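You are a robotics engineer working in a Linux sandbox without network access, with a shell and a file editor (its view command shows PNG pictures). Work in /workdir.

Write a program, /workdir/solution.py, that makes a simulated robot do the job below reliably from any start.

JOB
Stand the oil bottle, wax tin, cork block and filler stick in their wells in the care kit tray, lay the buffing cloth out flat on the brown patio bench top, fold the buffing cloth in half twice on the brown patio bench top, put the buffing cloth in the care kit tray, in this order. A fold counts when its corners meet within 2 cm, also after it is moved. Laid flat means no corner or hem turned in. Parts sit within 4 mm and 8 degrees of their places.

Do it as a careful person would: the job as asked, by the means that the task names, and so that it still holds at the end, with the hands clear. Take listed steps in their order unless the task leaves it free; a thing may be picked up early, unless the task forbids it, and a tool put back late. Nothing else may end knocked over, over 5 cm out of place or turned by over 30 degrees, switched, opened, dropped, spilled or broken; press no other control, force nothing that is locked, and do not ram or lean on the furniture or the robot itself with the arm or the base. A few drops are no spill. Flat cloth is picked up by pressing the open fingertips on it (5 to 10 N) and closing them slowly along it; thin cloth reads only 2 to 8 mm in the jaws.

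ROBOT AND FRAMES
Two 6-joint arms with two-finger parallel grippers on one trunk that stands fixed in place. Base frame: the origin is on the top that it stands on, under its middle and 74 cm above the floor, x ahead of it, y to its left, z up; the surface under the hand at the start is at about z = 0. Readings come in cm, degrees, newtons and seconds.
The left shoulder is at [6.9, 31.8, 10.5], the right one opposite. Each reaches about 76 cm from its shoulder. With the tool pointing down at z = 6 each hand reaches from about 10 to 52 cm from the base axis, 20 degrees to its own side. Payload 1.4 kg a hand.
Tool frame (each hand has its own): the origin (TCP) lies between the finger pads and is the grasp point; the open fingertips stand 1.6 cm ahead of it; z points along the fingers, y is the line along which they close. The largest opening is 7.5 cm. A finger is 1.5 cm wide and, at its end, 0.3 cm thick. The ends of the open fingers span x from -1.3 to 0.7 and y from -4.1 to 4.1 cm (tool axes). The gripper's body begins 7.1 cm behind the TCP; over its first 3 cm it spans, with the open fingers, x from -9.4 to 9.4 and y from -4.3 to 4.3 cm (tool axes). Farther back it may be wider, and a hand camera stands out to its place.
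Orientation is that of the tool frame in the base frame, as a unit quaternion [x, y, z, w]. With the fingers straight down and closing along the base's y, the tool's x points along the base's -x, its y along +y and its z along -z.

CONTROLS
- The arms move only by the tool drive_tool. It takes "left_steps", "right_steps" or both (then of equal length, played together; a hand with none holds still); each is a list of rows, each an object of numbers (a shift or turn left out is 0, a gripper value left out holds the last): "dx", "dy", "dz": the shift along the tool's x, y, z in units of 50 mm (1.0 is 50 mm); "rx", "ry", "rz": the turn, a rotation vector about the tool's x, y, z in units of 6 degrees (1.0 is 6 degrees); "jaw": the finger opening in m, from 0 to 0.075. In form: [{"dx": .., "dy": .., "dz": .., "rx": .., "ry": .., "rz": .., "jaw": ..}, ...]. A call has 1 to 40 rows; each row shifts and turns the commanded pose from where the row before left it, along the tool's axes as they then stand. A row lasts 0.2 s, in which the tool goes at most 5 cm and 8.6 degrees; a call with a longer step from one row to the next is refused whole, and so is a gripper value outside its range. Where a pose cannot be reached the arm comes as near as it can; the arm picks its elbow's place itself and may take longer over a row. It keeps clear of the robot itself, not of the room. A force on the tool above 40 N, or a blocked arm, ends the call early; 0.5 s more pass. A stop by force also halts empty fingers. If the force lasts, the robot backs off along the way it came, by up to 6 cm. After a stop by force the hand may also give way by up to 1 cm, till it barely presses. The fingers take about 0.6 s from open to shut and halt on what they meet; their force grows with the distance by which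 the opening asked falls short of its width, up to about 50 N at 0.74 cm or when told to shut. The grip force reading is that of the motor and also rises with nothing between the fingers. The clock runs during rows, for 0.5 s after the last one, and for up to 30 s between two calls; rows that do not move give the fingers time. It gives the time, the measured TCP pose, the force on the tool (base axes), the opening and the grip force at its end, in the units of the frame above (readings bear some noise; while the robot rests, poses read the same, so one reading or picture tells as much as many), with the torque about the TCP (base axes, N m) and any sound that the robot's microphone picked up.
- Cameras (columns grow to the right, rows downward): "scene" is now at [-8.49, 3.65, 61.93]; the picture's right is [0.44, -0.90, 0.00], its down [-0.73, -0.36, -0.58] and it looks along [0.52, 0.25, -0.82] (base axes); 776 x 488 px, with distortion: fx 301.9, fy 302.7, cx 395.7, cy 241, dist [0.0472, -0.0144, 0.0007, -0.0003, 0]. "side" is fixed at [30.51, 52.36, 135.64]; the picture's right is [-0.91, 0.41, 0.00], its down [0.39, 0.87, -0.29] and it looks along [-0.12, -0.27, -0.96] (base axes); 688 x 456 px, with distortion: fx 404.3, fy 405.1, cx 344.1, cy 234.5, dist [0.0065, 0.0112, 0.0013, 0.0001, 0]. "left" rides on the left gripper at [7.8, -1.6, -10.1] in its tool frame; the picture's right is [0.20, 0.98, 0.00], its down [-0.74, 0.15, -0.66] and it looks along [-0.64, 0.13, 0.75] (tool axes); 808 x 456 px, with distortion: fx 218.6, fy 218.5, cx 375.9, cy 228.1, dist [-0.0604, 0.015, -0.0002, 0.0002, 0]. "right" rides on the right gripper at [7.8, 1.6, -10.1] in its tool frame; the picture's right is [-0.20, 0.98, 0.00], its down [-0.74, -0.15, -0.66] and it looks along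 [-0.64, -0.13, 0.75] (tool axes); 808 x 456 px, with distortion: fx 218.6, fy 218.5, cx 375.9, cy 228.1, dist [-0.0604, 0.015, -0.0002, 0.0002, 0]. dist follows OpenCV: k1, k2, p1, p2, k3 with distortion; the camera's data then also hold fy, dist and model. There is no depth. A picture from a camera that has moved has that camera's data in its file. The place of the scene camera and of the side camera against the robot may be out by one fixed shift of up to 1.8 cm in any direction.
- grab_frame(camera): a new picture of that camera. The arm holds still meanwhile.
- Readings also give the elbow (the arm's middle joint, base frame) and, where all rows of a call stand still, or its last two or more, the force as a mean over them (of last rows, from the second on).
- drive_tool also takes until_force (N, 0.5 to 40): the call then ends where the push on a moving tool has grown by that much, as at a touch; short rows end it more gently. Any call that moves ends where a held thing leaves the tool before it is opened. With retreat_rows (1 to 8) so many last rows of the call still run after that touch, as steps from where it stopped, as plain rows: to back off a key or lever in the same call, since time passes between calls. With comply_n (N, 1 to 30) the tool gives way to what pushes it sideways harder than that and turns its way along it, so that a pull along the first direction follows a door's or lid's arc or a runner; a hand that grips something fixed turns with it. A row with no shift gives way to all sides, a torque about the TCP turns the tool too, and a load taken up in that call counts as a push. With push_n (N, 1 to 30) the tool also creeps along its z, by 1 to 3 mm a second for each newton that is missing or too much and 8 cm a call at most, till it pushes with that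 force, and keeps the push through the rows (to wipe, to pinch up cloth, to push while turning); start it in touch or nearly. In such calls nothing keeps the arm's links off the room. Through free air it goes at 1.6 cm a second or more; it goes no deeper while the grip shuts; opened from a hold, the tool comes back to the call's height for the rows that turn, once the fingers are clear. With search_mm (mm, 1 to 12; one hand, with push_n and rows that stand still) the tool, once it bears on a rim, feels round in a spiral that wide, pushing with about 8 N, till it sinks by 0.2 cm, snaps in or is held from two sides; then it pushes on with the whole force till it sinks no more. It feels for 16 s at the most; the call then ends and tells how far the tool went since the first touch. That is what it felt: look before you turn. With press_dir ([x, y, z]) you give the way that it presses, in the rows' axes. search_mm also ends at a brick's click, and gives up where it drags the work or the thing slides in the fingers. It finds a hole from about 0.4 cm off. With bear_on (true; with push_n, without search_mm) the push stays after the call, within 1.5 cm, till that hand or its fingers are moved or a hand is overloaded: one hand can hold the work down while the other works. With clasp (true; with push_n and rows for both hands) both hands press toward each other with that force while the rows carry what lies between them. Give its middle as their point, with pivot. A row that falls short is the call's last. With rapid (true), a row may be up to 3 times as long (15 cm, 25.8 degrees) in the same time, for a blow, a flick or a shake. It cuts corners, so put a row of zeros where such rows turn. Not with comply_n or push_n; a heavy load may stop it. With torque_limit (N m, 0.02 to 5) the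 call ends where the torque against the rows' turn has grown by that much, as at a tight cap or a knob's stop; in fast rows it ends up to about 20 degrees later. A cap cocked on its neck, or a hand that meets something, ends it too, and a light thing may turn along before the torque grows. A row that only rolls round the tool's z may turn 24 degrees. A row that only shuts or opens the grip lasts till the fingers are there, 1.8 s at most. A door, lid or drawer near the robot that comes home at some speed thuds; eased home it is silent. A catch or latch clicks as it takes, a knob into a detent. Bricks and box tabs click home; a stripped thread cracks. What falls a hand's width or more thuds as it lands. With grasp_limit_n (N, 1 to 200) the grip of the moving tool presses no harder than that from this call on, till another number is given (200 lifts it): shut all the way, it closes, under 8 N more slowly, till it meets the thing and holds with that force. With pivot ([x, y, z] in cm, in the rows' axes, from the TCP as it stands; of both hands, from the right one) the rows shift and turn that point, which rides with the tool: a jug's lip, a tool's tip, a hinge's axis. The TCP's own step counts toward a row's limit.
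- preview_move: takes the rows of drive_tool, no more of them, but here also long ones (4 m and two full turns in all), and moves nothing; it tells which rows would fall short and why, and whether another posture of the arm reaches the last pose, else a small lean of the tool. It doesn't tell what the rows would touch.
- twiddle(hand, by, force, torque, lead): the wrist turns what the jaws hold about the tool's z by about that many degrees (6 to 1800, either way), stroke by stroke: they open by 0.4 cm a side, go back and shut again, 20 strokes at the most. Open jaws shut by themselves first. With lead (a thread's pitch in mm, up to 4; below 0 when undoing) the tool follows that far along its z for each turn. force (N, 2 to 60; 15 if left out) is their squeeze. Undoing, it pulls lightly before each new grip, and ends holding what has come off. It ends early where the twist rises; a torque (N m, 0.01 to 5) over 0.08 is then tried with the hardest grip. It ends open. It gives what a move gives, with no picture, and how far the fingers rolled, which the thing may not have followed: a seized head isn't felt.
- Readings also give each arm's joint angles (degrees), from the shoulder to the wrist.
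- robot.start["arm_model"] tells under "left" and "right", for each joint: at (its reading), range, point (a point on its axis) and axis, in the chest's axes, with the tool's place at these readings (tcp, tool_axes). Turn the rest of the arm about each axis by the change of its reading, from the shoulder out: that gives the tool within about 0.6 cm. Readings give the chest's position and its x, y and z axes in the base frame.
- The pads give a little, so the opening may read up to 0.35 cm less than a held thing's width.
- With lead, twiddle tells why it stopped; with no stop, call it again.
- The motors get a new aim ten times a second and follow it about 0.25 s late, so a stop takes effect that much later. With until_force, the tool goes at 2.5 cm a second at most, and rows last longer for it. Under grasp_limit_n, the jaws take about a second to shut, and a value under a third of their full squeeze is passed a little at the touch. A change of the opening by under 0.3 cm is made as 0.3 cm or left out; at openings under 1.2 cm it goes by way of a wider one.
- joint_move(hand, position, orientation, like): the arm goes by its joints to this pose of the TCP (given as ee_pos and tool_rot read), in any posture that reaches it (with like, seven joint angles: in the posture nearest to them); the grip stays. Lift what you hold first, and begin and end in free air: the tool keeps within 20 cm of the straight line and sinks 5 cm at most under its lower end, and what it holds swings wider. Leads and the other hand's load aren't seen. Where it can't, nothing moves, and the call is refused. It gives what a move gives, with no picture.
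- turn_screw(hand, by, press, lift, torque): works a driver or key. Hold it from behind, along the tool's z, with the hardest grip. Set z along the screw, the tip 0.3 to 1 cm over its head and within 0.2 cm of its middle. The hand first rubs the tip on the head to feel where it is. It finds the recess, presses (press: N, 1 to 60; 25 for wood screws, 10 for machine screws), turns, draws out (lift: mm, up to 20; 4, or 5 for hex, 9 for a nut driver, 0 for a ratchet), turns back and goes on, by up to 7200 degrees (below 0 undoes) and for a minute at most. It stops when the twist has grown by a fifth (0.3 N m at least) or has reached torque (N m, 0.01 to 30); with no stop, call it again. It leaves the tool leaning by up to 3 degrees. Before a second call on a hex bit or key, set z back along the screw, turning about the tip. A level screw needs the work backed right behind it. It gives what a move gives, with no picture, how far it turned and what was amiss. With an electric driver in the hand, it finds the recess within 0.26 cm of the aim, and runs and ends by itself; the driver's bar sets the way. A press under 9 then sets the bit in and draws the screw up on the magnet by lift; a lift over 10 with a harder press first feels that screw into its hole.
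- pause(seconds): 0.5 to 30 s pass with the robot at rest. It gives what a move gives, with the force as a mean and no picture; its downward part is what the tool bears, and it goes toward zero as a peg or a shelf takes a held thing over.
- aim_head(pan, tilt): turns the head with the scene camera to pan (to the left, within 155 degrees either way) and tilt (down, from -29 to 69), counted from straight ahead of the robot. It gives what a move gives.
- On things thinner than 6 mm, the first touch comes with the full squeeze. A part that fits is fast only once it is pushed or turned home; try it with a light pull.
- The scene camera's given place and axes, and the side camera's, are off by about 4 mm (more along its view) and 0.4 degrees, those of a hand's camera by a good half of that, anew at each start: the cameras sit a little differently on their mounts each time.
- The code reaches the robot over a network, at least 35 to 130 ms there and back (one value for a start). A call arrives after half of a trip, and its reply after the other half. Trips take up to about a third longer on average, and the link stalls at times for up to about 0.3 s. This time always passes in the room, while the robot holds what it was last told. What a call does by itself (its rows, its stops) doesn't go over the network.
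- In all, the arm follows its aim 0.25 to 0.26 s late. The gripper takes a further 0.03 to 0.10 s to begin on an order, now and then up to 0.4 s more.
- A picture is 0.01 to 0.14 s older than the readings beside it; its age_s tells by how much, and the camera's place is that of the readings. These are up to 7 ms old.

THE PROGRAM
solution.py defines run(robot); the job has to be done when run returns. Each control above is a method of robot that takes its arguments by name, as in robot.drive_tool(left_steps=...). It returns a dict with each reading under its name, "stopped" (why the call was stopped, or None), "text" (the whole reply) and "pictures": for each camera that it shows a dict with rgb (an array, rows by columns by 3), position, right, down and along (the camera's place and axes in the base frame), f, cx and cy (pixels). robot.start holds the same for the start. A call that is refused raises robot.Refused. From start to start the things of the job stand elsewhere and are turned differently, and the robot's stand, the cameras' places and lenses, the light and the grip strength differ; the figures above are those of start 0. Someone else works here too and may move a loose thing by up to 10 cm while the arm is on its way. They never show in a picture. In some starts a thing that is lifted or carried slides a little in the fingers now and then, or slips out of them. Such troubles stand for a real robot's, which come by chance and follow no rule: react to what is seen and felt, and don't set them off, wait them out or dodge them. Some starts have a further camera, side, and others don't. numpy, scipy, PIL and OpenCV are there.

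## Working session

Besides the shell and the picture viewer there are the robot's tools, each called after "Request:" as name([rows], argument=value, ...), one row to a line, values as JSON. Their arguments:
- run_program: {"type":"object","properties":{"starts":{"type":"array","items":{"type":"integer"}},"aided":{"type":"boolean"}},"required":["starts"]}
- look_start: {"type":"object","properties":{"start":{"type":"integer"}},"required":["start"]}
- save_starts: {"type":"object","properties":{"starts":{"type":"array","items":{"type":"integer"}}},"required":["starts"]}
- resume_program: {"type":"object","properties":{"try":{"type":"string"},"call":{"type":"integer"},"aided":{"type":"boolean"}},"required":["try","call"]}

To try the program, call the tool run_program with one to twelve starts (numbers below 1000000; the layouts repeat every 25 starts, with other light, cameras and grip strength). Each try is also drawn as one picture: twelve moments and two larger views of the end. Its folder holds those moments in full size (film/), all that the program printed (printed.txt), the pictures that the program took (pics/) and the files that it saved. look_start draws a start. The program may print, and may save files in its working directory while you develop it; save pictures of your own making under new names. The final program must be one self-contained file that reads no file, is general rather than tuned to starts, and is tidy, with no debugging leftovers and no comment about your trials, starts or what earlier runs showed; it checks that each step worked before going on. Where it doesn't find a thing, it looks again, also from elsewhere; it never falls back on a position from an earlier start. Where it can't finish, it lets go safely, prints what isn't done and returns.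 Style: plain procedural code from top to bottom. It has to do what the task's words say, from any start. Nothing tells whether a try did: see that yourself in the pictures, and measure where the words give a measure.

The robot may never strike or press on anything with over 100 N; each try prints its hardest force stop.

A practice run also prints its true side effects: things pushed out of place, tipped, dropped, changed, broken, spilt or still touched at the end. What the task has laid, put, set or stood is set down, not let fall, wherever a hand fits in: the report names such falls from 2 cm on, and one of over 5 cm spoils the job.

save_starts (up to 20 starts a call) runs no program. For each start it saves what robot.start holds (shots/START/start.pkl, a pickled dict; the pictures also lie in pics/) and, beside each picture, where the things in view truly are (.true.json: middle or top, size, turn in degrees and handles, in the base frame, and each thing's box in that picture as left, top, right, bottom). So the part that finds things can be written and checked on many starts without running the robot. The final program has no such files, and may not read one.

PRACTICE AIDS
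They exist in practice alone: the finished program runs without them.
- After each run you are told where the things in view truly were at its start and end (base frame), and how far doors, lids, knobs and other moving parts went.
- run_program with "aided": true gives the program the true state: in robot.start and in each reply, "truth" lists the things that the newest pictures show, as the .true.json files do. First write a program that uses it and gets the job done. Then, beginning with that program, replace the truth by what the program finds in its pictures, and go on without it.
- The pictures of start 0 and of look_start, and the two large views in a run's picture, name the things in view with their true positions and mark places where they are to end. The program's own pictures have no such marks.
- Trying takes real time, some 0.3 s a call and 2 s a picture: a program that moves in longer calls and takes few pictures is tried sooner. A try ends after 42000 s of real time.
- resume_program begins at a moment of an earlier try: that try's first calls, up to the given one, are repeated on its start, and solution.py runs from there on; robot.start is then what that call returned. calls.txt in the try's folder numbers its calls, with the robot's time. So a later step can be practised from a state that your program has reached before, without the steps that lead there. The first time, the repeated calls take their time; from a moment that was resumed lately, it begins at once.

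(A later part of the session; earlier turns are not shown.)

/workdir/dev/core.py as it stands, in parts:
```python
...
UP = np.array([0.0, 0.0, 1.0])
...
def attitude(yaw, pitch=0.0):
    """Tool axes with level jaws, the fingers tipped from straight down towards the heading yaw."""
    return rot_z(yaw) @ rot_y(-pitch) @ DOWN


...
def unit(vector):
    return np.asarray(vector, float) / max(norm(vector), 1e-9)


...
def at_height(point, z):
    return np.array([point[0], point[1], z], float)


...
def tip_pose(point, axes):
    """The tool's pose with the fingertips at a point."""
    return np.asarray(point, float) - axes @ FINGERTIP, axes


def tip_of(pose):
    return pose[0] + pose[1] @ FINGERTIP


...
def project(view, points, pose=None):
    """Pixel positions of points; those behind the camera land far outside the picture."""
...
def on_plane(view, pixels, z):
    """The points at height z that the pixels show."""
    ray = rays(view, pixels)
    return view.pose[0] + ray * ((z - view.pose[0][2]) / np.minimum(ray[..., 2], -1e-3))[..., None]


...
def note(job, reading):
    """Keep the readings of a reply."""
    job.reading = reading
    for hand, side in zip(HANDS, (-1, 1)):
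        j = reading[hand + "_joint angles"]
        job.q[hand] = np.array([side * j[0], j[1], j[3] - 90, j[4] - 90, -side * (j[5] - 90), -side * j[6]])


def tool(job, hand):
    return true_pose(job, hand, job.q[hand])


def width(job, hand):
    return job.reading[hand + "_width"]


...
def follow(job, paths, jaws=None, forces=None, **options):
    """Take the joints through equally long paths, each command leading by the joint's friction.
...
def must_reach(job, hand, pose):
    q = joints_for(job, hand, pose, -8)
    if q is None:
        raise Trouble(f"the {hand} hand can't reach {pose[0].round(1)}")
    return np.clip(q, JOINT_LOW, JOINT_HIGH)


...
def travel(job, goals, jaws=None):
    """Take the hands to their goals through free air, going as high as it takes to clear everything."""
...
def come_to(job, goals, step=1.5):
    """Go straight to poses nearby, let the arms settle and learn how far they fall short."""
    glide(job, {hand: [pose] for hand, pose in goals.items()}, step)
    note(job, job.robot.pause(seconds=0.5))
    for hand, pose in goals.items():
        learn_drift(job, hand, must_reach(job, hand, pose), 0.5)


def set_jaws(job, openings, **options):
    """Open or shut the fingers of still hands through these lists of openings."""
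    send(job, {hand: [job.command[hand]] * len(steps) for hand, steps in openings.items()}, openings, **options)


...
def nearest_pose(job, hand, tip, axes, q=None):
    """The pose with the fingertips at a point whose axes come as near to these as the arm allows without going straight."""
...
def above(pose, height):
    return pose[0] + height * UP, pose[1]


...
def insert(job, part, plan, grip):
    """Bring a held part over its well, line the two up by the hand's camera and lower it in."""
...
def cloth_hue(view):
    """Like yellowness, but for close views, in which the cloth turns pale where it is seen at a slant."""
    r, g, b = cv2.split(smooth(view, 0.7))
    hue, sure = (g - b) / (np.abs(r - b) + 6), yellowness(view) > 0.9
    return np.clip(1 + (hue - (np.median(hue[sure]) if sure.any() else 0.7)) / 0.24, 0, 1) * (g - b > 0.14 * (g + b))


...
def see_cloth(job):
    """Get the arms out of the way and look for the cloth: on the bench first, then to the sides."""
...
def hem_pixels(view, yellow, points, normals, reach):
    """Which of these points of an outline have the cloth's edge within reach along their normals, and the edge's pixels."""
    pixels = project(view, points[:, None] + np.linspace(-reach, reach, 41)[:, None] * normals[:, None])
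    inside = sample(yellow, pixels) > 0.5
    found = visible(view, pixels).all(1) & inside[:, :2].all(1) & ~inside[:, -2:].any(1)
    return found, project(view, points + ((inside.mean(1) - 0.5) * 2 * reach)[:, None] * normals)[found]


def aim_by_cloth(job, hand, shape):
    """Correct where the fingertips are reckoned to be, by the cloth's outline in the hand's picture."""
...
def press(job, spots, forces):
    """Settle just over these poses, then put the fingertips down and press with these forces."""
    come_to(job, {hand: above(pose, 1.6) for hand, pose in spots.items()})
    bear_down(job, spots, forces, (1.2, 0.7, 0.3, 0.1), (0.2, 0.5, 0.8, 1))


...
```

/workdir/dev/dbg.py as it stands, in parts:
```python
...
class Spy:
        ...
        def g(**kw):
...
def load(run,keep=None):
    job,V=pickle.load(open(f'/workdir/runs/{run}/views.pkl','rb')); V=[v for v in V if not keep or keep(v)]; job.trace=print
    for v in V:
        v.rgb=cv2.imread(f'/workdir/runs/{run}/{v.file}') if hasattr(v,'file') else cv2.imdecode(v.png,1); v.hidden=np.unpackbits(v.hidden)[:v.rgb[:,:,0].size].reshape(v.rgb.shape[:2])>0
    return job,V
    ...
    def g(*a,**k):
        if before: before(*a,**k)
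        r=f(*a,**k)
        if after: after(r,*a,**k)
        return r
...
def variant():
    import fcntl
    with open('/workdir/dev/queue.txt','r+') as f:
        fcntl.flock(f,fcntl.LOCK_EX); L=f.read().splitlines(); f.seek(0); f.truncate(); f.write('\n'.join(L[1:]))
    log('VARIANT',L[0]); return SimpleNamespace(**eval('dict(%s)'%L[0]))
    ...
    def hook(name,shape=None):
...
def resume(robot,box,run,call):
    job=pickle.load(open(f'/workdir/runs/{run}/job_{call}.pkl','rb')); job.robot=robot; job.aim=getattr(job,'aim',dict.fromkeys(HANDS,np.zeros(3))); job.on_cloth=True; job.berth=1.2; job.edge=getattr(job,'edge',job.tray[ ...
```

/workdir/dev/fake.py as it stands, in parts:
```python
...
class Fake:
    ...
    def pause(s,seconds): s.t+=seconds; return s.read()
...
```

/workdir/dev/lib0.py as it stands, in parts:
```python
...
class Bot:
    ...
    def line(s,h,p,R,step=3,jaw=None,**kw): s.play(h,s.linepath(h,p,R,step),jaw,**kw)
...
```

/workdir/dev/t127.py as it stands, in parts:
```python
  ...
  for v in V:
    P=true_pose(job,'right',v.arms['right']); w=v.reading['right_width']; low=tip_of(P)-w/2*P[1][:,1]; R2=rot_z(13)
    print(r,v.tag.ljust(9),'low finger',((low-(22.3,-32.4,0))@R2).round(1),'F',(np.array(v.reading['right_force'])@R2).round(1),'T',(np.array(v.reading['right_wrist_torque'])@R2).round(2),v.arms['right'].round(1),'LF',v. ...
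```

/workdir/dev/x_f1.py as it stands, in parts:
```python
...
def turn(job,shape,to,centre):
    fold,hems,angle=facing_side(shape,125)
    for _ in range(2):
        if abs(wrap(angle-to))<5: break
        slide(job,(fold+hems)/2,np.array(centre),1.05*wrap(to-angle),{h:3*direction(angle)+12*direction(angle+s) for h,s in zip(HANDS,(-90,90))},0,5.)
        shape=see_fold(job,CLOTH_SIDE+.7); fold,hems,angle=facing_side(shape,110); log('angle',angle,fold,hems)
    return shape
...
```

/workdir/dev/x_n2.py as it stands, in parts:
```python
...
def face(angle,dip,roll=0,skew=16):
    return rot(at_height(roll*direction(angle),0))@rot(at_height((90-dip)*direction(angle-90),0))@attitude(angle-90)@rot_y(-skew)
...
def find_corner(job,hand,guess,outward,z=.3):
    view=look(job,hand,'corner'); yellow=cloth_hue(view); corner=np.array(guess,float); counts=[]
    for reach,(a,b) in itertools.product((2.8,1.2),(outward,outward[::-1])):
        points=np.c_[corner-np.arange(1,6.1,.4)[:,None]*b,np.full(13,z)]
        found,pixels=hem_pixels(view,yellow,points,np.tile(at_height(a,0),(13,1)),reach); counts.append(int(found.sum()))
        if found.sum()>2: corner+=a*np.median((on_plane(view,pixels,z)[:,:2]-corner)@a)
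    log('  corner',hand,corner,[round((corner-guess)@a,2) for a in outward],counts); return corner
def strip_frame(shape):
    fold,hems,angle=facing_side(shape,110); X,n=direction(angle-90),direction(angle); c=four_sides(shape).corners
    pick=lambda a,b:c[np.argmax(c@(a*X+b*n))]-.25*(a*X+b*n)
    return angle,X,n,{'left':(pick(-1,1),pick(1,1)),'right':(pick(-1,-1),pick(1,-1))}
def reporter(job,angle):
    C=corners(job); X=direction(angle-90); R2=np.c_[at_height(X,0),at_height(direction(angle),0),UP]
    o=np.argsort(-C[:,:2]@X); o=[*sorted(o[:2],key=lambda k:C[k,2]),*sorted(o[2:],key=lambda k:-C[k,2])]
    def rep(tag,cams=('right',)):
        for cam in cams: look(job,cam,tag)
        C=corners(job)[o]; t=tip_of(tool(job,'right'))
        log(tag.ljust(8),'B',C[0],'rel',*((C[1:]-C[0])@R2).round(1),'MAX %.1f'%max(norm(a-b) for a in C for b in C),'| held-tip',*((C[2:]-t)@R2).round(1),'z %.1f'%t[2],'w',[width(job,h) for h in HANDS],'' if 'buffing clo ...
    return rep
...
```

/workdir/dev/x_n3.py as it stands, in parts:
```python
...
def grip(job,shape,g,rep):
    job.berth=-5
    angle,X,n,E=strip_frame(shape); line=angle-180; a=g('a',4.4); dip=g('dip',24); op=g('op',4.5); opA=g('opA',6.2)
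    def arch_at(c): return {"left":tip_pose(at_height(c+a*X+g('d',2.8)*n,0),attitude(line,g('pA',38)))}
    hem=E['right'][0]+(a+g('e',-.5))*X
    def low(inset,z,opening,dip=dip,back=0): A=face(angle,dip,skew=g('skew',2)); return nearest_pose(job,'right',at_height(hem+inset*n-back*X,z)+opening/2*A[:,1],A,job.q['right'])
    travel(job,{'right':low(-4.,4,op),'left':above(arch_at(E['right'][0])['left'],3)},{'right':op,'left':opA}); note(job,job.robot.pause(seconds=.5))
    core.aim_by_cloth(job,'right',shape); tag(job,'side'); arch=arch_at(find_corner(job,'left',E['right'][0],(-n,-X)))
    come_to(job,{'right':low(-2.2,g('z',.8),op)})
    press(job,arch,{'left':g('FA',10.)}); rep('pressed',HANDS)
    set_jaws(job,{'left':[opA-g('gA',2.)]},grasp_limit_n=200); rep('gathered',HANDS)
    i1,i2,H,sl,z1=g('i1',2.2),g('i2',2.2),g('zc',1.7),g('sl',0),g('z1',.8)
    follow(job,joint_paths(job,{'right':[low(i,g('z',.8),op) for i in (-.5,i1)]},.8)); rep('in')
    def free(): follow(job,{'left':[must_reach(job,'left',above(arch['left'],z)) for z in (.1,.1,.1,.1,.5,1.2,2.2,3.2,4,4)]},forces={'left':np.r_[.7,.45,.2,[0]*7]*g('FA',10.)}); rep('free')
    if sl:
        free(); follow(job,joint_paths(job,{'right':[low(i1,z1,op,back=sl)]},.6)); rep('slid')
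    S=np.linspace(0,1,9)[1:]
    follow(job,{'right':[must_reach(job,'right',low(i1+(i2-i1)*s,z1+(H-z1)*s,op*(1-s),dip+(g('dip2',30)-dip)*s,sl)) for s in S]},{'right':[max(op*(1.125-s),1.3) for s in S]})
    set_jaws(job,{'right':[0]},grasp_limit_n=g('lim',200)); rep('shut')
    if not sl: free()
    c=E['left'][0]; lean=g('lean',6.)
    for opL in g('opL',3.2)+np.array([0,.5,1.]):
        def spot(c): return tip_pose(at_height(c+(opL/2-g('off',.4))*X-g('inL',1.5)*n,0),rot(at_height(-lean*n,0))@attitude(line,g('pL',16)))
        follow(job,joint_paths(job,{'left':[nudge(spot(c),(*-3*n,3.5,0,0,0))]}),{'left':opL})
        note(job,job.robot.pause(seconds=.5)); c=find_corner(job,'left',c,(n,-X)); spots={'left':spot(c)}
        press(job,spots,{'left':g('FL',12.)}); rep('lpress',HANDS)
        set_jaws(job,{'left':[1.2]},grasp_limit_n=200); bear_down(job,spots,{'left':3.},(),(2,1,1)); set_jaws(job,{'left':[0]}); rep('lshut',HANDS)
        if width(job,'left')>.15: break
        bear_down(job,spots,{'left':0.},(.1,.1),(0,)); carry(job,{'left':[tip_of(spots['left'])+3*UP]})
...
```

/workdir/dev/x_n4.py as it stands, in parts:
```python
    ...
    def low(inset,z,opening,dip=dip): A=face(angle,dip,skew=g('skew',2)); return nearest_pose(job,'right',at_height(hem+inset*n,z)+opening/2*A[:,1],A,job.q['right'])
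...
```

View /workdir/dev/m1.png

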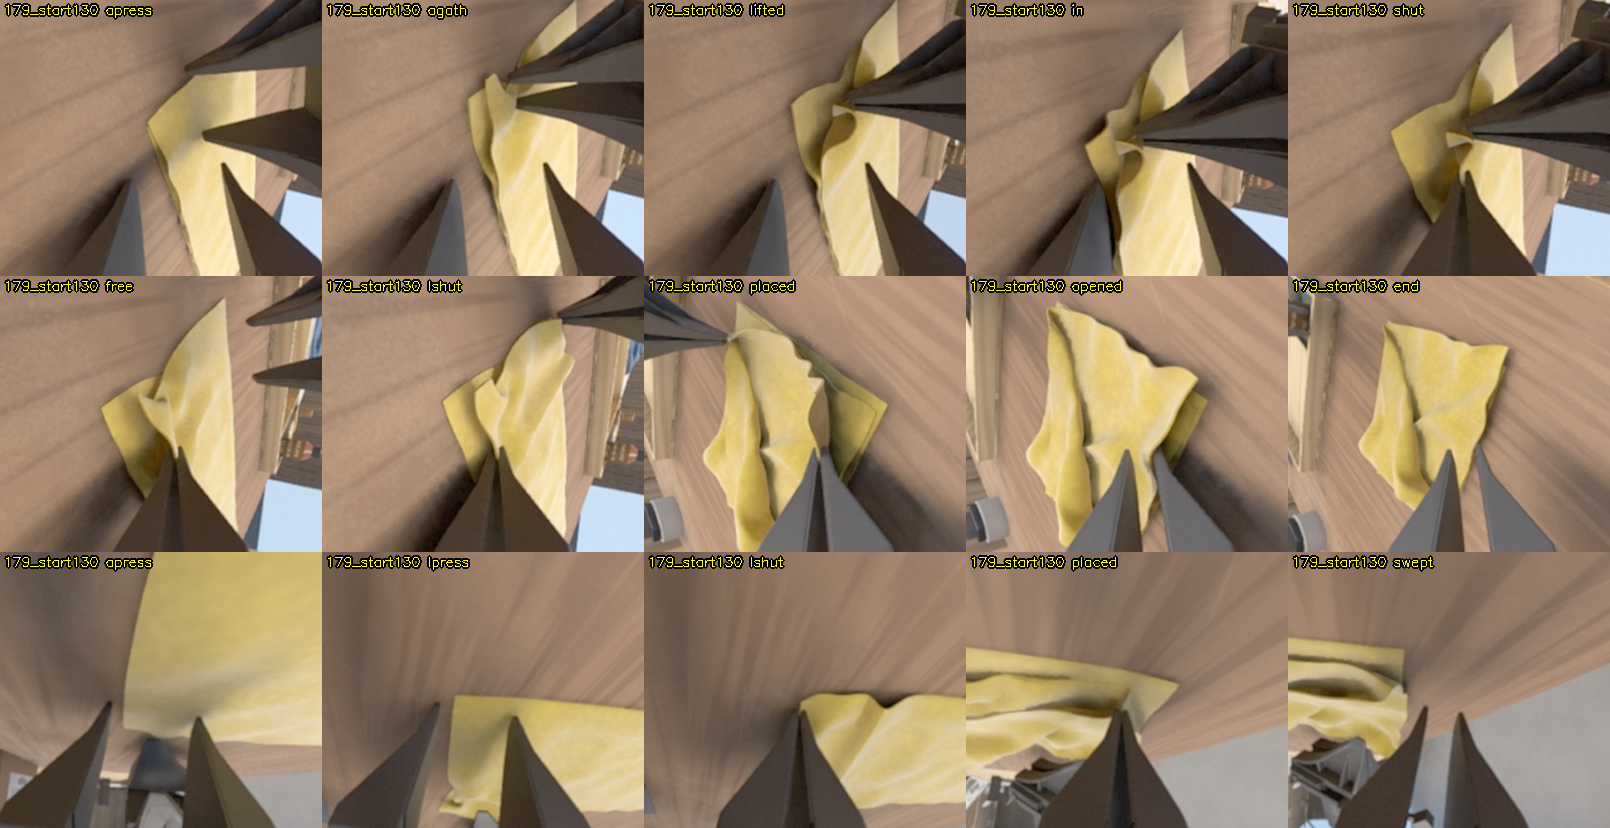

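```bash
cd /workdir/dev
cat > t130.py <<'EOF'
import sys,glob
from dbg import *
out=[]
for r in sys.argv[1].split(','):
    run=os.path.basename(glob.glob(f'../runs/{r}_*')[0]); job,V=load(run,lambda v:v.cam=='right' and v.tag in('pressed','gathered','in'))
    row=[]
    v=V[0]; job.q=v.arms; p=tool(job,'right'); n=unit(at_height(p[1][:,2],0)); X=np.cross(n,UP); low=tip_of(p)-v.reading['right_width']/2*p[1][:,1]
    o=at_height(low+2.2*n,.2); pts=o+np.arange(-3,5,.4)[:,None]*X
    f,px=hem_pixels(v,cloth_hue(v),pts,np.tile(-n,(len(pts),1)),1.9); P=on_plane(v,px,.2); k=np.polyfit((P-o)@X,(P-o)@n,1); print(r,k,low[2])
    for v in V[:2]:
        xs=np.arange(-5,5,.025); zs=np.arange(3,-1,-.025)
        G=o+xs[None,:,None]*X+np.polyval(k,xs)[None,:,None]*n+(zs-.2)[:,None,None]*UP; px=project(v,G).astype(np.float32)
        a=cv2.remap(v.rgb,px[...,0],px[...,1],cv2.INTER_CUBIC)[...,::-1].copy(); m=cv2.remap(cloth_hue(v).astype(np.float32),px[...,0],px[...,1],cv2.INTER_LINEAR)>.5
        cv2.drawContours(a,cv2.findContours(m.astype(np.uint8),cv2.RETR_LIST,cv2.CHAIN_APPROX_NONE)[0],-1,(255,0,0),1)
        cv2.rectangle(a,(170,int((3-.45)*40)),(230,int((3-.15)*40)),(0,0,255),1); cv2.line(a,(0,120),(400,120),(0,0,0),1); cv2.putText(a,r,(3,14),0,.5,(0,0,0),1); row.append(a)
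    out.append(np.hstack(row))
if len(out)%2: out.append(0*out[0])
cv2.imwrite('m1.png',np.vstack([np.hstack(out[i:i+2]) for i in range(0,len(out),2)]))
EOF
python3 t130.py 170,171,172,173,174,175,176,177,178
```

```text
170 [ 0.32 -0.59] 0.5558307779524103
171 [ 0.4  -0.03] 0.529195105587351
172 [ 0.42 -0.57] 0.5308976068764273
173 [ 0.4  -0.46] 0.6116713810952925Traceback (most recent call last):
  File "/workdir/dev/t130.py", line 7, in <module>
    v=V[0]; job.q=v.arms; p=tool(job,'right'); n=unit(at_height(p[1][:,2],0)); X=np.cross(n,UP); low=tip_of(p)-v.reading['right_width']/2*p[1][:,1]
      ~^^^
IndexError: list index out of range
```

View /workdir/dev/m1.png

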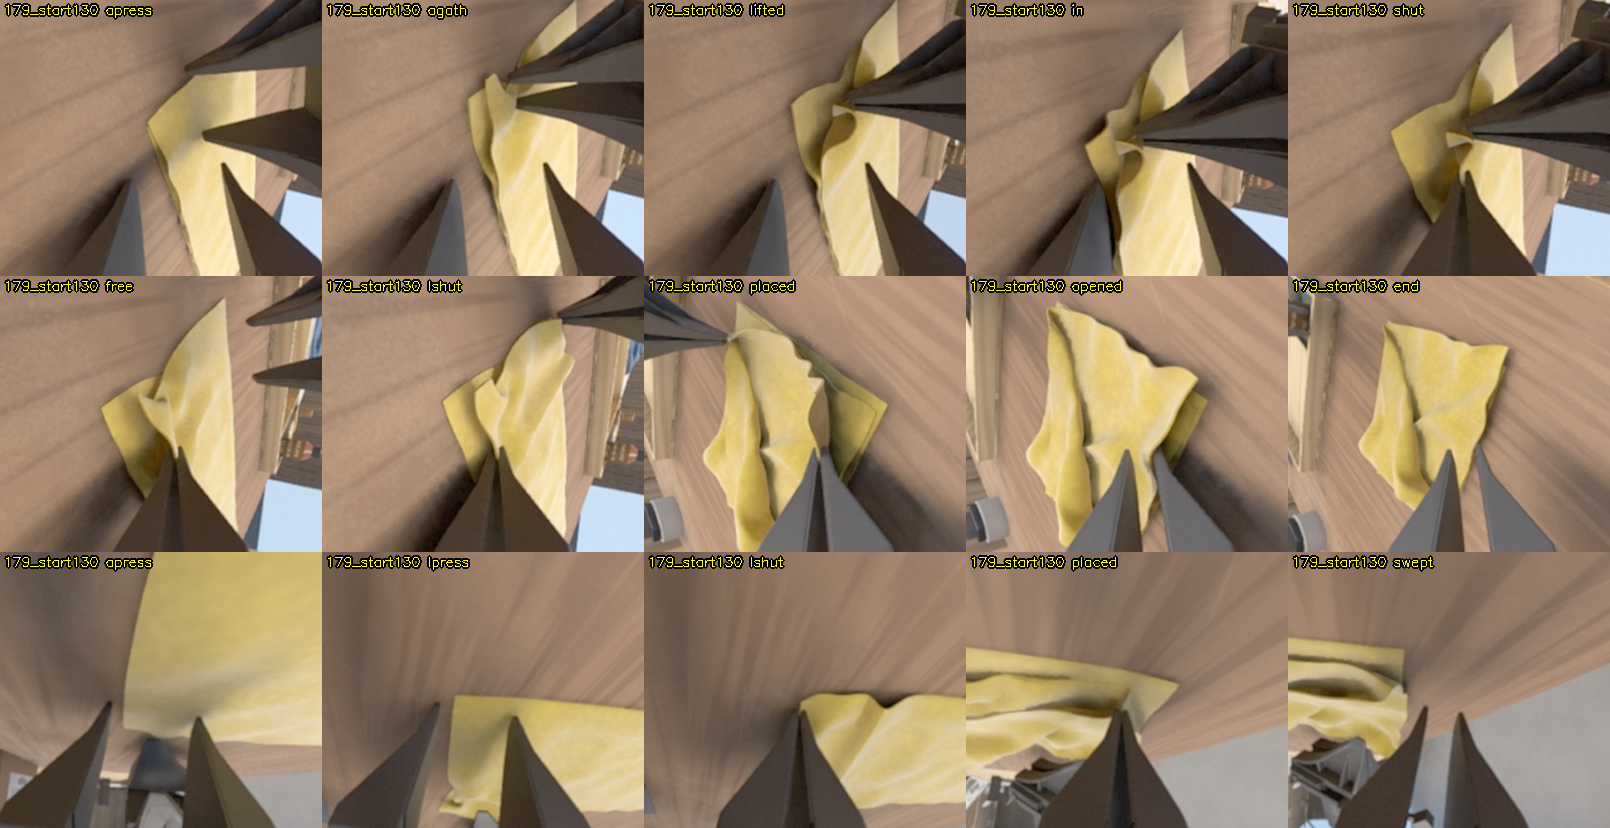

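```bash
cd /workdir/dev; python3 t130.py 170,171,172,173,175,176,177,178
```

```text
170 [ 0.32 -0.59] 0.5558307779524103
171 [ 0.4  -0.03] 0.529195105587351
172 [ 0.42 -0.57] 0.5308976068764273
173 [ 0.4  -0.46] 0.6116713810952925
175 [ 0.38 -0.11] 0.6358294305539727
176 [ 0.23 -0.58] 0.5453921171112628
177 [ 0.23 -0.65] 0.9863427076543769
178 [ 0.23 -0.65] 0.695311796414328
```

View /workdir/dev/m1.png

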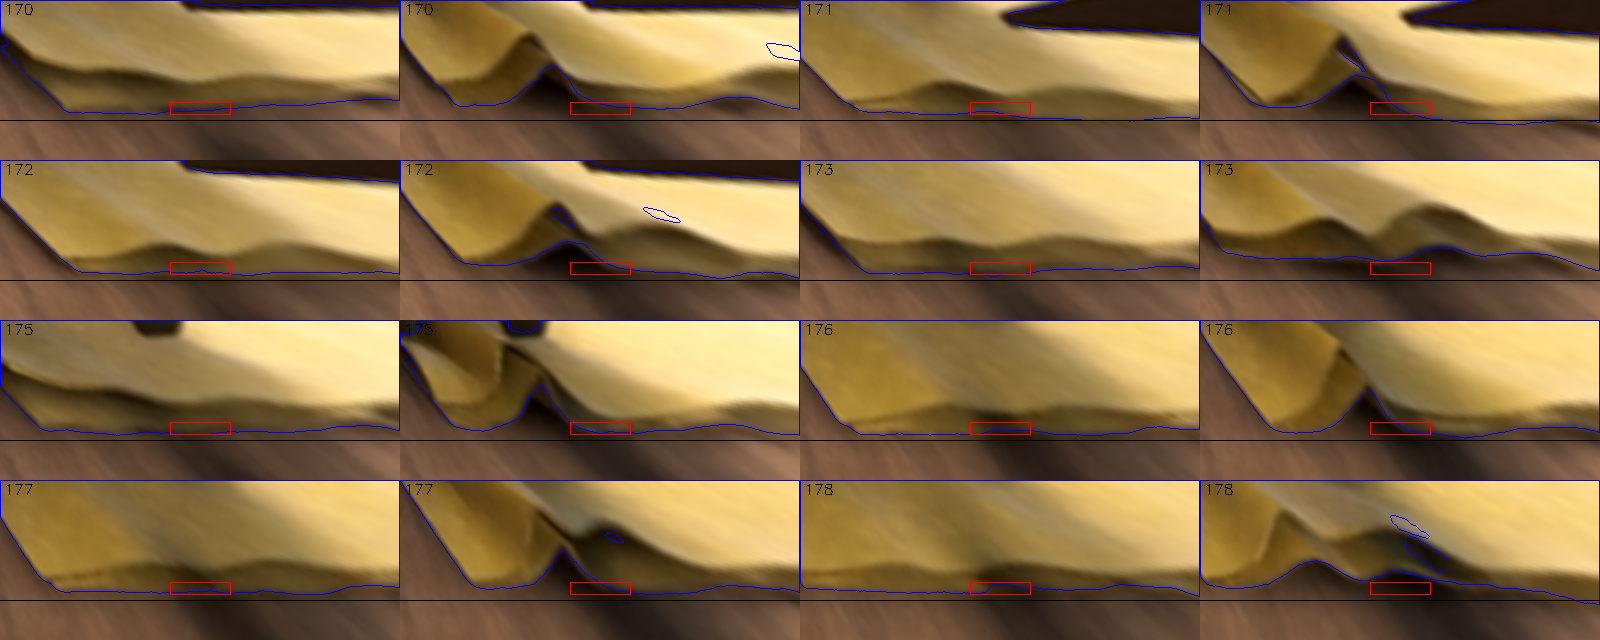

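```bash
cd /workdir/dev; cat > x_a1.py <<'EOF'
import sys; sys.path.insert(0,'/workdir/dev')
from dbg import *
from x_f1 import turn
from x_n2 import face,wrist_pose,find_corner,strip_frame,reporter,save
@guarded
def run(robot,box):
    v=variant(); g=lambda k,d:getattr(v,k,d); job=resume(robot,box,v.run,v.call)
    shape=see_cloth(job); job.hook('fold',shape); shape=turn(job,shape,g('to',100),(g('cx',37.),-21.)); rep=reporter(job,strip_frame(shape)[0])
    job.berth=-5
    angle,X,n,E=strip_frame(shape); line=angle-180; op=4.5; c=E['right'][0]
    def arch_at(a,d): return {"left":tip_pose(at_height(c+a*X+d*n,0),attitude(line,g('pA',38)))}
    def low(inset,z): A=face(angle,24,skew=2); return nearest_pose(job,'right',at_height(c+4*X+inset*n,z)+op/2*A[:,1],A,job.q['right'])
    travel(job,{'right':low(-4.,4),'left':above(arch_at(4.4,2.5)['left'],3)},{'right':op}); note(job,job.robot.pause(seconds=.5))
    core.aim_by_cloth(job,'right',shape); come_to(job,{'right':low(-2.6,.5)})
    for a,d,F,ops in v.T:
        set_jaws(job,{'left':[ops[0]]}); c=find_corner(job,'left',c,(-n,-X)); arch=arch_at(a,d)
        press(job,arch,{'left':F}); rep('pressed')
        for o in ops[1:]: set_jaws(job,{'left':np.atleast_1d(o)},grasp_limit_n=200); rep('gathered')
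        set_jaws(job,{'left':np.linspace(width(job,'left'),ops[0],5)[1:]})
        follow(job,{'left':[must_reach(job,'left',above(arch['left'],z)) for z in (.1,.1,.1,.1,.5,1.2,2.2,3.2,3.2)]},forces={'left':np.r_[.7,.45,.2,[0]*6]*F})
EOF
cat > t130.py <<'EOF'
import sys,glob
from dbg import *
out=[]
for r in sys.argv[1].split(','):
    run=os.path.basename(glob.glob(f'../runs/{r}_*')[0]); job,V=load(run,lambda v:v.cam=='right' and v.tag in('pressed','gathered'))
    for v in V:
        if v.tag=='pressed':
            job.q=v.arms; p=tool(job,'right'); n=unit(at_height(p[1][:,2],0)); X=np.cross(n,UP); low=tip_of(p)-v.reading['right_width']/2*p[1][:,1]
            o=at_height(low+2.2*n,.2); pts=o+np.arange(-3,5,.4)[:,None]*X
            f,px=hem_pixels(v,cloth_hue(v),pts,np.tile(-n,(len(pts),1)),2.4); P=on_plane(v,px,.2); k=np.polyfit((P-o)@X,(P-o)@n,1); out.append([])
        xs=np.arange(-5,5,1/32); zs=np.arange(3.5,-1,-1/32)
        G=o+xs[None,:,None]*X+np.polyval(k,xs)[None,:,None]*n+(zs-.2)[:,None,None]*UP; px=project(v,G).astype(np.float32)
        a=cv2.remap(v.rgb,px[...,0],px[...,1],cv2.INTER_CUBIC)[...,::-1].copy(); m=cv2.remap(cloth_hue(v).astype(np.float32),px[...,0],px[...,1],cv2.INTER_LINEAR)>.5
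        cv2.drawContours(a,cv2.findContours(m.astype(np.uint8),cv2.RETR_LIST,cv2.CHAIN_APPROX_NONE)[0],-1,(255,0,0),1)
        cv2.rectangle(a,(136,int((3.5-.45)*32)),(184,int((3.5-.15)*32)),(0,0,255),1); cv2.putText(a,f"{r} {v.reading['left_width']}",(3,140),0,.5,(255,255,255),1); out[-1].append(a)
W=max(map(len,out)); cv2.imwrite('m1.png',np.vstack([np.hstack(o+[0*o[0]]*(W-len(o))) for o in out]))
EOF
cp x_a1.py ../solution.py; echo "run='125_start130',call=7,T=[(5.5,2.4,12,(7.5,6.8,(6.3,5.8),(5.3,4.8),(4.3,3.8))),(5.5,2.4,12,(7.5,4.5,3.5,2.5)),(4.4,2.4,12,(6.2,5.4,4.6,3.8,3)),(5.5,1.8,18,(7.5,6.5,5.5,4.5,3.5)),(5.5,2.4,5,(7.5,6.5,5.5,4.5,3.5))]" > queue.txt
```

```text
(no output)
```

Request:
resume_program(try="163_start130", call=357, aided=true)

```text
start 130: the program ran to its end; ended at 821 s after 95 calls; force stops 0; side effects: ck cloth is still touched; picture: runs/180_start130/film.png
truly, at the start (base frame, cm): worktop oil bottle middle [50.2, 34.7, 5.2], turned 119.0 degrees; wax tin middle [39.8, -10.5, 1.9], turned -20.0 degrees; cork block middle [54.2, 0.0, 1.9], turned 137.0 degrees; filler stick middle [59.3, 22.9, 3.4], turned 0.0 degrees; buffing cloth middle [9.4, 66.1, 2.1], its own corners [[22.5, 68.5, 0.4], [10.2, 70.7, 0.1], [-3.1, 69.0, 0.1], [5.3, 56.1, 0.1]], 20% lying open; brown patio bench top top [27.0, -15.0, 0.0], turned -90.0 degrees; care kit tray top [28.6, 17.0, 0.6], turned -90.0 degrees; care kit tray middle [32.5, 17.0, 1.8], turned 90.0 degrees
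truly, at the end (base frame, cm): worktop oil bottle middle [44.7, 8.1, 5.8], turned 55.0 degrees; wax tin middle [44.5, 14.8, 2.5], turned -19.0 degrees; cork block middle [44.6, 21.9, 2.5], turned -90.0 degrees; filler stick middle [44.7, 26.8, 4.0], turned -13.0 degrees; buffing cloth middle [32.1, -24.7, 0.4], its own corners [[20.5, -37.2, 0.2], [50.2, -28.6, 0.4], [50.9, -28.8, 0.2], [20.9, -37.2, 0.1]], 48% lying open; brown patio bench top top [27.0, -15.0, 0.0], turned -90.0 degrees; care kit tray top [28.6, 17.0, 0.6], turned -90.0 degrees; care kit carton middle [4.5, -61.0, 5.5], turned 96.0 degrees
```

```bash
cd /workdir/dev; python3 t130.py 180; grep -h "^pressed\|^gath\|FAIL\|Error" ../runs/180*/log.txt | sed 's/  */ /g' | cut -c1-150
```

```text
pressed B [ 57.1 -25.1 0.2] rel [-0.5 0.4 0.1] [-35.7 -0. 0.3] [-35.3 -0.1 0.1] MAX 35.7 | held-tip [-4.4 1.5 -2. ] [-4. 1.4 -2.2] z 2.5 w [7.48, 4.54
gathered B [ 56.7 -25.3 0.3] rel [-0.7 0.2 0.1] [-35.2 0.1 0.4] [-34.8 -0. 0. ] MAX 35.2 | held-tip [-4.3 1.5 -1.8] [-3.9 1.4 -2.2] z 2.5 w [6.78, 4.5
gathered B [ 56.3 -25.7 0.3] rel [-0.7 0.4 0.1] [-34.3 0.4 0.4] [-34. 0.3 -0.1] MAX 34.3 | held-tip [-3.9 1.5 -1.8] [-3.6 1.5 -2.3] z 2.5 w [5.7, 4.54
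gathered B [ 55.8 -26.1 0.3] rel [-0.7 0.4 0.1] [-33.5 0.6 0.4] [-33.2 0.6 -0.1] MAX 33.5 | held-tip [-3.6 1.5 -1.8] [-3.4 1.5 -2.3] z 2.5 w [4.72, 4.
gathered B [ 55.2 -26.5 0.3] rel [-0.7 0.2 0.1] [-32.5 0.9 0.6] [-32.2 0.8 -0.1] MAX 32.5 | held-tip [-3.3 1.5 -1.6] [-3. 1.4 -2.3] z 2.5 w [3.75, 4.5
pressed B [ 55.2 -26.5 0.3] rel [-0.7 0.2 0.1] [-33.1 -0. 0.2] [-32.7 -0.1 -0.1] MAX 33.1 | held-tip [-4. 0.6 -2. ] [-3.6 0.5 -2.3] z 2.5 w [7.44, 4.5
gathered B [ 53.7 -27.5 0.2] rel [-0.6 0.3 0.1] [-31.3 0.6 0.4] [-31.1 0.7 -0.1] MAX 31.3 | held-tip [-3.9 0.6 -1.9] [-3.7 0.7 -2.4] z 2.5 w [4.54, 4.
gathered B [ 53.1 -27.9 0.2] rel [-0.6 0.3 0.1] [-30.4 0.9 0.3] [-30.2 0.9 -0.1] MAX 30.4 | held-tip [-3.7 0.6 -2. ] [-3.5 0.6 -2.4] z 2.5 w [3.55, 4.
gathered B [ 52.4 -28.3 0.3] rel [-0.6 0.3 0.1] [-29.2 1.2 0.3] [-29.1 1.2 -0.2] MAX 29.2 | held-tip [-3.3 0.7 -1.9] [-3.2 0.7 -2.4] z 2.5 w [2.33, 4.
pressed B [ 52.7 -28. 0.2] rel [-0.6 0.3 0.1] [-33.1 -1.2 0.1] [-33. -1.1 -0.1] MAX 33.2 | held-tip [-6.9 -1.5 -2.2] [-6.8 -1.4 -2.4] z 2.5 w [6.19, 4
gathered B [ 52.8 -27.9 0.2] rel [-0.7 0.2 0.1] [-33.4 -1.3 0.3] [-33.2 -1.2 0. ] MAX 33.4 | held-tip [-7. -1.5 -2. ] [-6.9 -1.4 -2.3] z 2.5 w [5.19, 
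gathered B [ 52.8 -27.9 0.2] rel [-0.6 0.3 0.1] [-33.3 -1.2 0.5] [-33.1 -1.1 0. ] MAX 33.4 | held-tip [-7. -1.4 -1.8] [-6.8 -1.3 -2.3] z 2.5 w [4.5, 4
gathered B [ 52.7 -27.9 0.3] rel [-0.6 0.3 0.1] [-33. -1.1 0.1] [-31.8 -1. -0.2] MAX 33.0 | held-tip [-6.8 -1.3 -2.1] [-5.5 -1.2 -2.4] z 2.5 w [3.79, 
gathered B [ 52.2 -28.2 0.2] rel [-0.6 0.3 0.1] [-32.6 -0.8 0.1] [-30.7 -0.7 -0.1] MAX 32.6 | held-tip [-6.9 -1.2 -2.2] [-5. -1.1 -2.4] z 2.5 w [2.82,
pressed B [ 52.2 -28.2 0.2] rel [-0.6 0.3 0.1] [-32.8 -1.8 0.1] [-31.4 -1.6 0. ] MAX 32.9 | held-tip [-7.2 -2.1 -2.2] [-5.7 -2. -2.3] z 2.5 w [7.5, 4.
gathered B [ 52.2 -28.2 0.2] rel [-0.6 0.3 0.1] [-32.4 -1.7 0. ] [-31. -1.6 -0.1] MAX 32.5 | held-tip [-6.7 -2. -2.3] [-5.3 -1.9 -2.4] z 2.5 w [6.54, 
gathered B [ 51.9 -28.2 0.3] rel [-0.7 0.2 0.1] [-31.8 -1.7 -0.1] [-30.6 -1.6 -0.2] MAX 31.9 | held-tip [-6.4 -2. -2.3] [-5.2 -1.9 -2.4] z 2.5 w [5.34
gathered B [ 51.4 -28.5 0.2] rel [-0.7 0.2 0.1] [-31.1 -1.4 0. ] [-30. -1.3 -0.1] MAX 31.1 | held-tip [-6.3 -1.8 -2.3] [-5.1 -1.8 -2.4] z 2.5 w [4.37,
gathered B [ 50.9 -28.8 0.2] rel [-0.6 0.3 0.1] [-30.4 -1.1 0. ] [-29.4 -0.9 -0.1] MAX 30.5 | held-tip [-6.2 -1.7 -2.3] [-5.1 -1.6 -2.4] z 2.5 w [3.4,
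pressed B [ 50.9 -28.8 0.2] rel [-0.6 0.3 0.1] [-31.3 -2. 0. ] [-30.8 -2. -0.1] MAX 31.3 | held-tip [-7. -2.7 -2.3] [-6.5 -2.7 -2.4] z 2.5 w [7.5, 4.5
gathered B [ 50.9 -28.8 0.2] rel [-0.6 0.3 0.1] [-31. -2. 0.] [-30.5 -2. -0.1] MAX 31.0 | held-tip [-6.7 -2.7 -2.3] [-6.3 -2.6 -2.4] z 2.5 w [6.51, 4.
gathered B [ 50.9 -28.8 0.2] rel [-0.6 0.3 0.1] [-30.3 -2. 0. ] [-30. -2. -0.1] MAX 30.4 | held-tip [-6.1 -2.7 -2.3] [-5.8 -2.7 -2.4] z 2.5 w [5.52, 4
gathered B [ 50.9 -28.8 0.2] rel [-0.6 0.3 0.1] [-30. -1.9 0. ] [-29.7 -1.9 -0.1] MAX 30.1 | held-tip [-5.8 -2.6 -2.3] [-5.5 -2.5 -2.4] z 2.5 w [4.54,
gathered B [ 50.9 -28.8 0.2] rel [-0.6 0.3 0.2] [-30.1 -1.8 0. ] [-29.7 -1.8 -0.1] MAX 30.1 | held-tip [-5.8 -2.4 -2.3] [-5.4 -2.4 -2.4] z 2.5 w [3.29Traceback (most recent call last):
  File "/workdir/dev/t130.py", line 10, in <module>
    f,px=hem_pixels(v,cloth_hue(v),pts,np.tile(-n,(len(pts),1)),2.4); P=on_plane(v,px,.2); k=np.polyfit((P-o)@X,(P-o)@n,1); out.append([])
                                                                        ~~~~~~~~^^^^^^^^^
  File "/workdir/dev/core.py", line 276, in on_plane
    ray = rays(view, pixels)
  File "/workdir/dev/core.py", line 270, in rays
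    flat = cv2.undistortPointsIter(pixels.reshape(-1, 1, 2), matrix, view.dist, None, None, (3, 30, 1e-5))
cv2.error: OpenCV(4.12.0) /io/opencv/modules/calib3d/src/undistort.dispatch.cpp:347: error: (-215:Assertion failed) CV_IS_MAT(_src) && CV_IS_MAT(_dst) && (_src->rows == 1 || _src->cols == 1) && (_dst->rows == 1 || _dst->cols == 1) && _src->cols + _src->rows - 1 == _dst->rows + _dst->cols - 1 && (CV_MAT_TYPE(_src->type) == CV_32FC2 || CV_MAT_TYPE(_src->type) == CV_64FC2) && (CV_MAT_TYPE(_dst->type) == CV_32FC2 || CV_MAT_TYPE(_dst->type) == CV_64FC2) in function 'cvUndistortPointsInternal'
```

View /workdir/dev/m1.png

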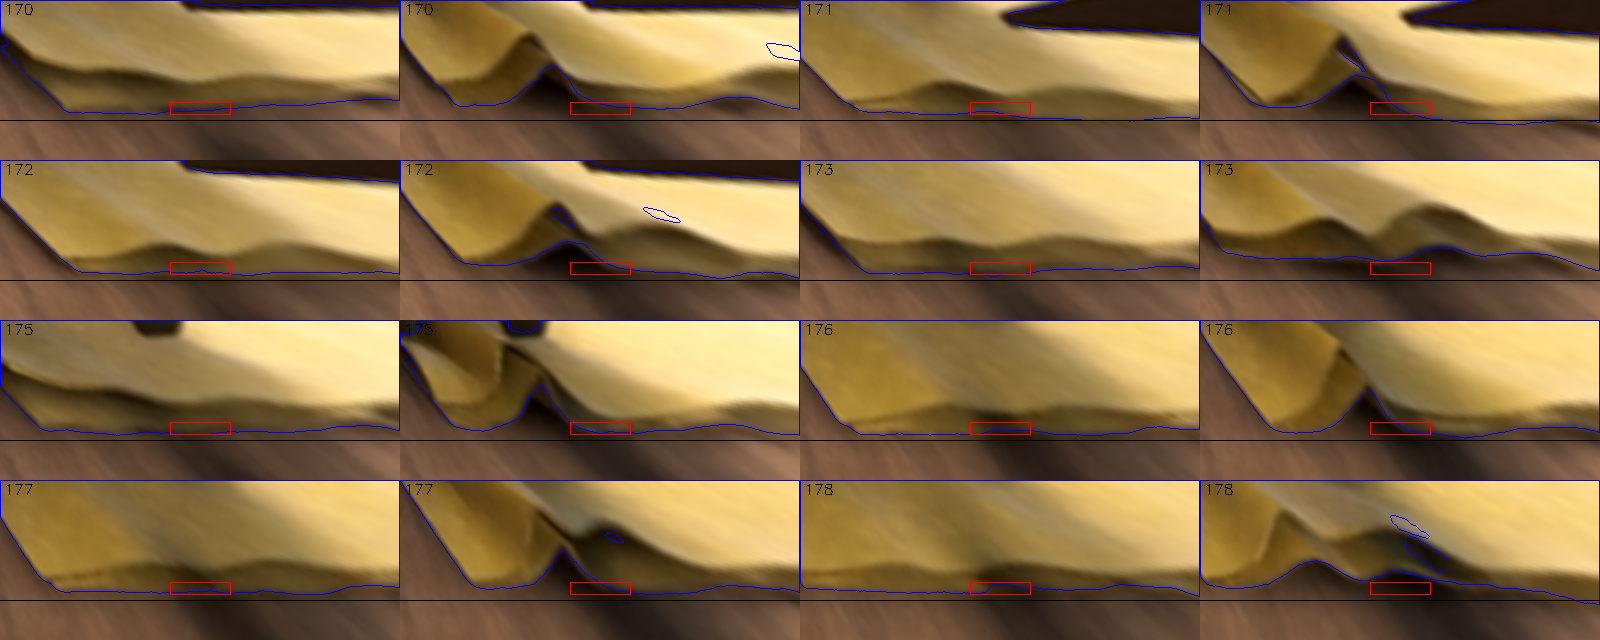

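```bash
cd /workdir/dev; cat > t131.py <<'EOF'
import sys,glob
from dbg import *
out=[]
for r in sys.argv[1].split(','):
    run=os.path.basename(glob.glob(f'../runs/{r}_*')[0]); job,V=load(run,lambda v:v.cam=='right' and v.tag in sys.argv[2].split(','))
    for v in V:
        a=cv2.resize(np.rot90(v.rgb[70:270,310:440,::-1]),None,fx=1.6,fy=1.6,interpolation=cv2.INTER_CUBIC).copy(); cv2.putText(a,f"{r} {v.tag} {v.reading['left_width']}",(3,200),0,.5,(255,255,255),1); out.append(a)
out+=[0*out[0]]*(-len(out)%5); cv2.imwrite('m1.png',np.vstack([np.hstack(out[i:i+5]) for i in range(0,len(out),5)]))
EOF
python3 t131.py 180 pressed,gathered
```

```text
(no output)
```

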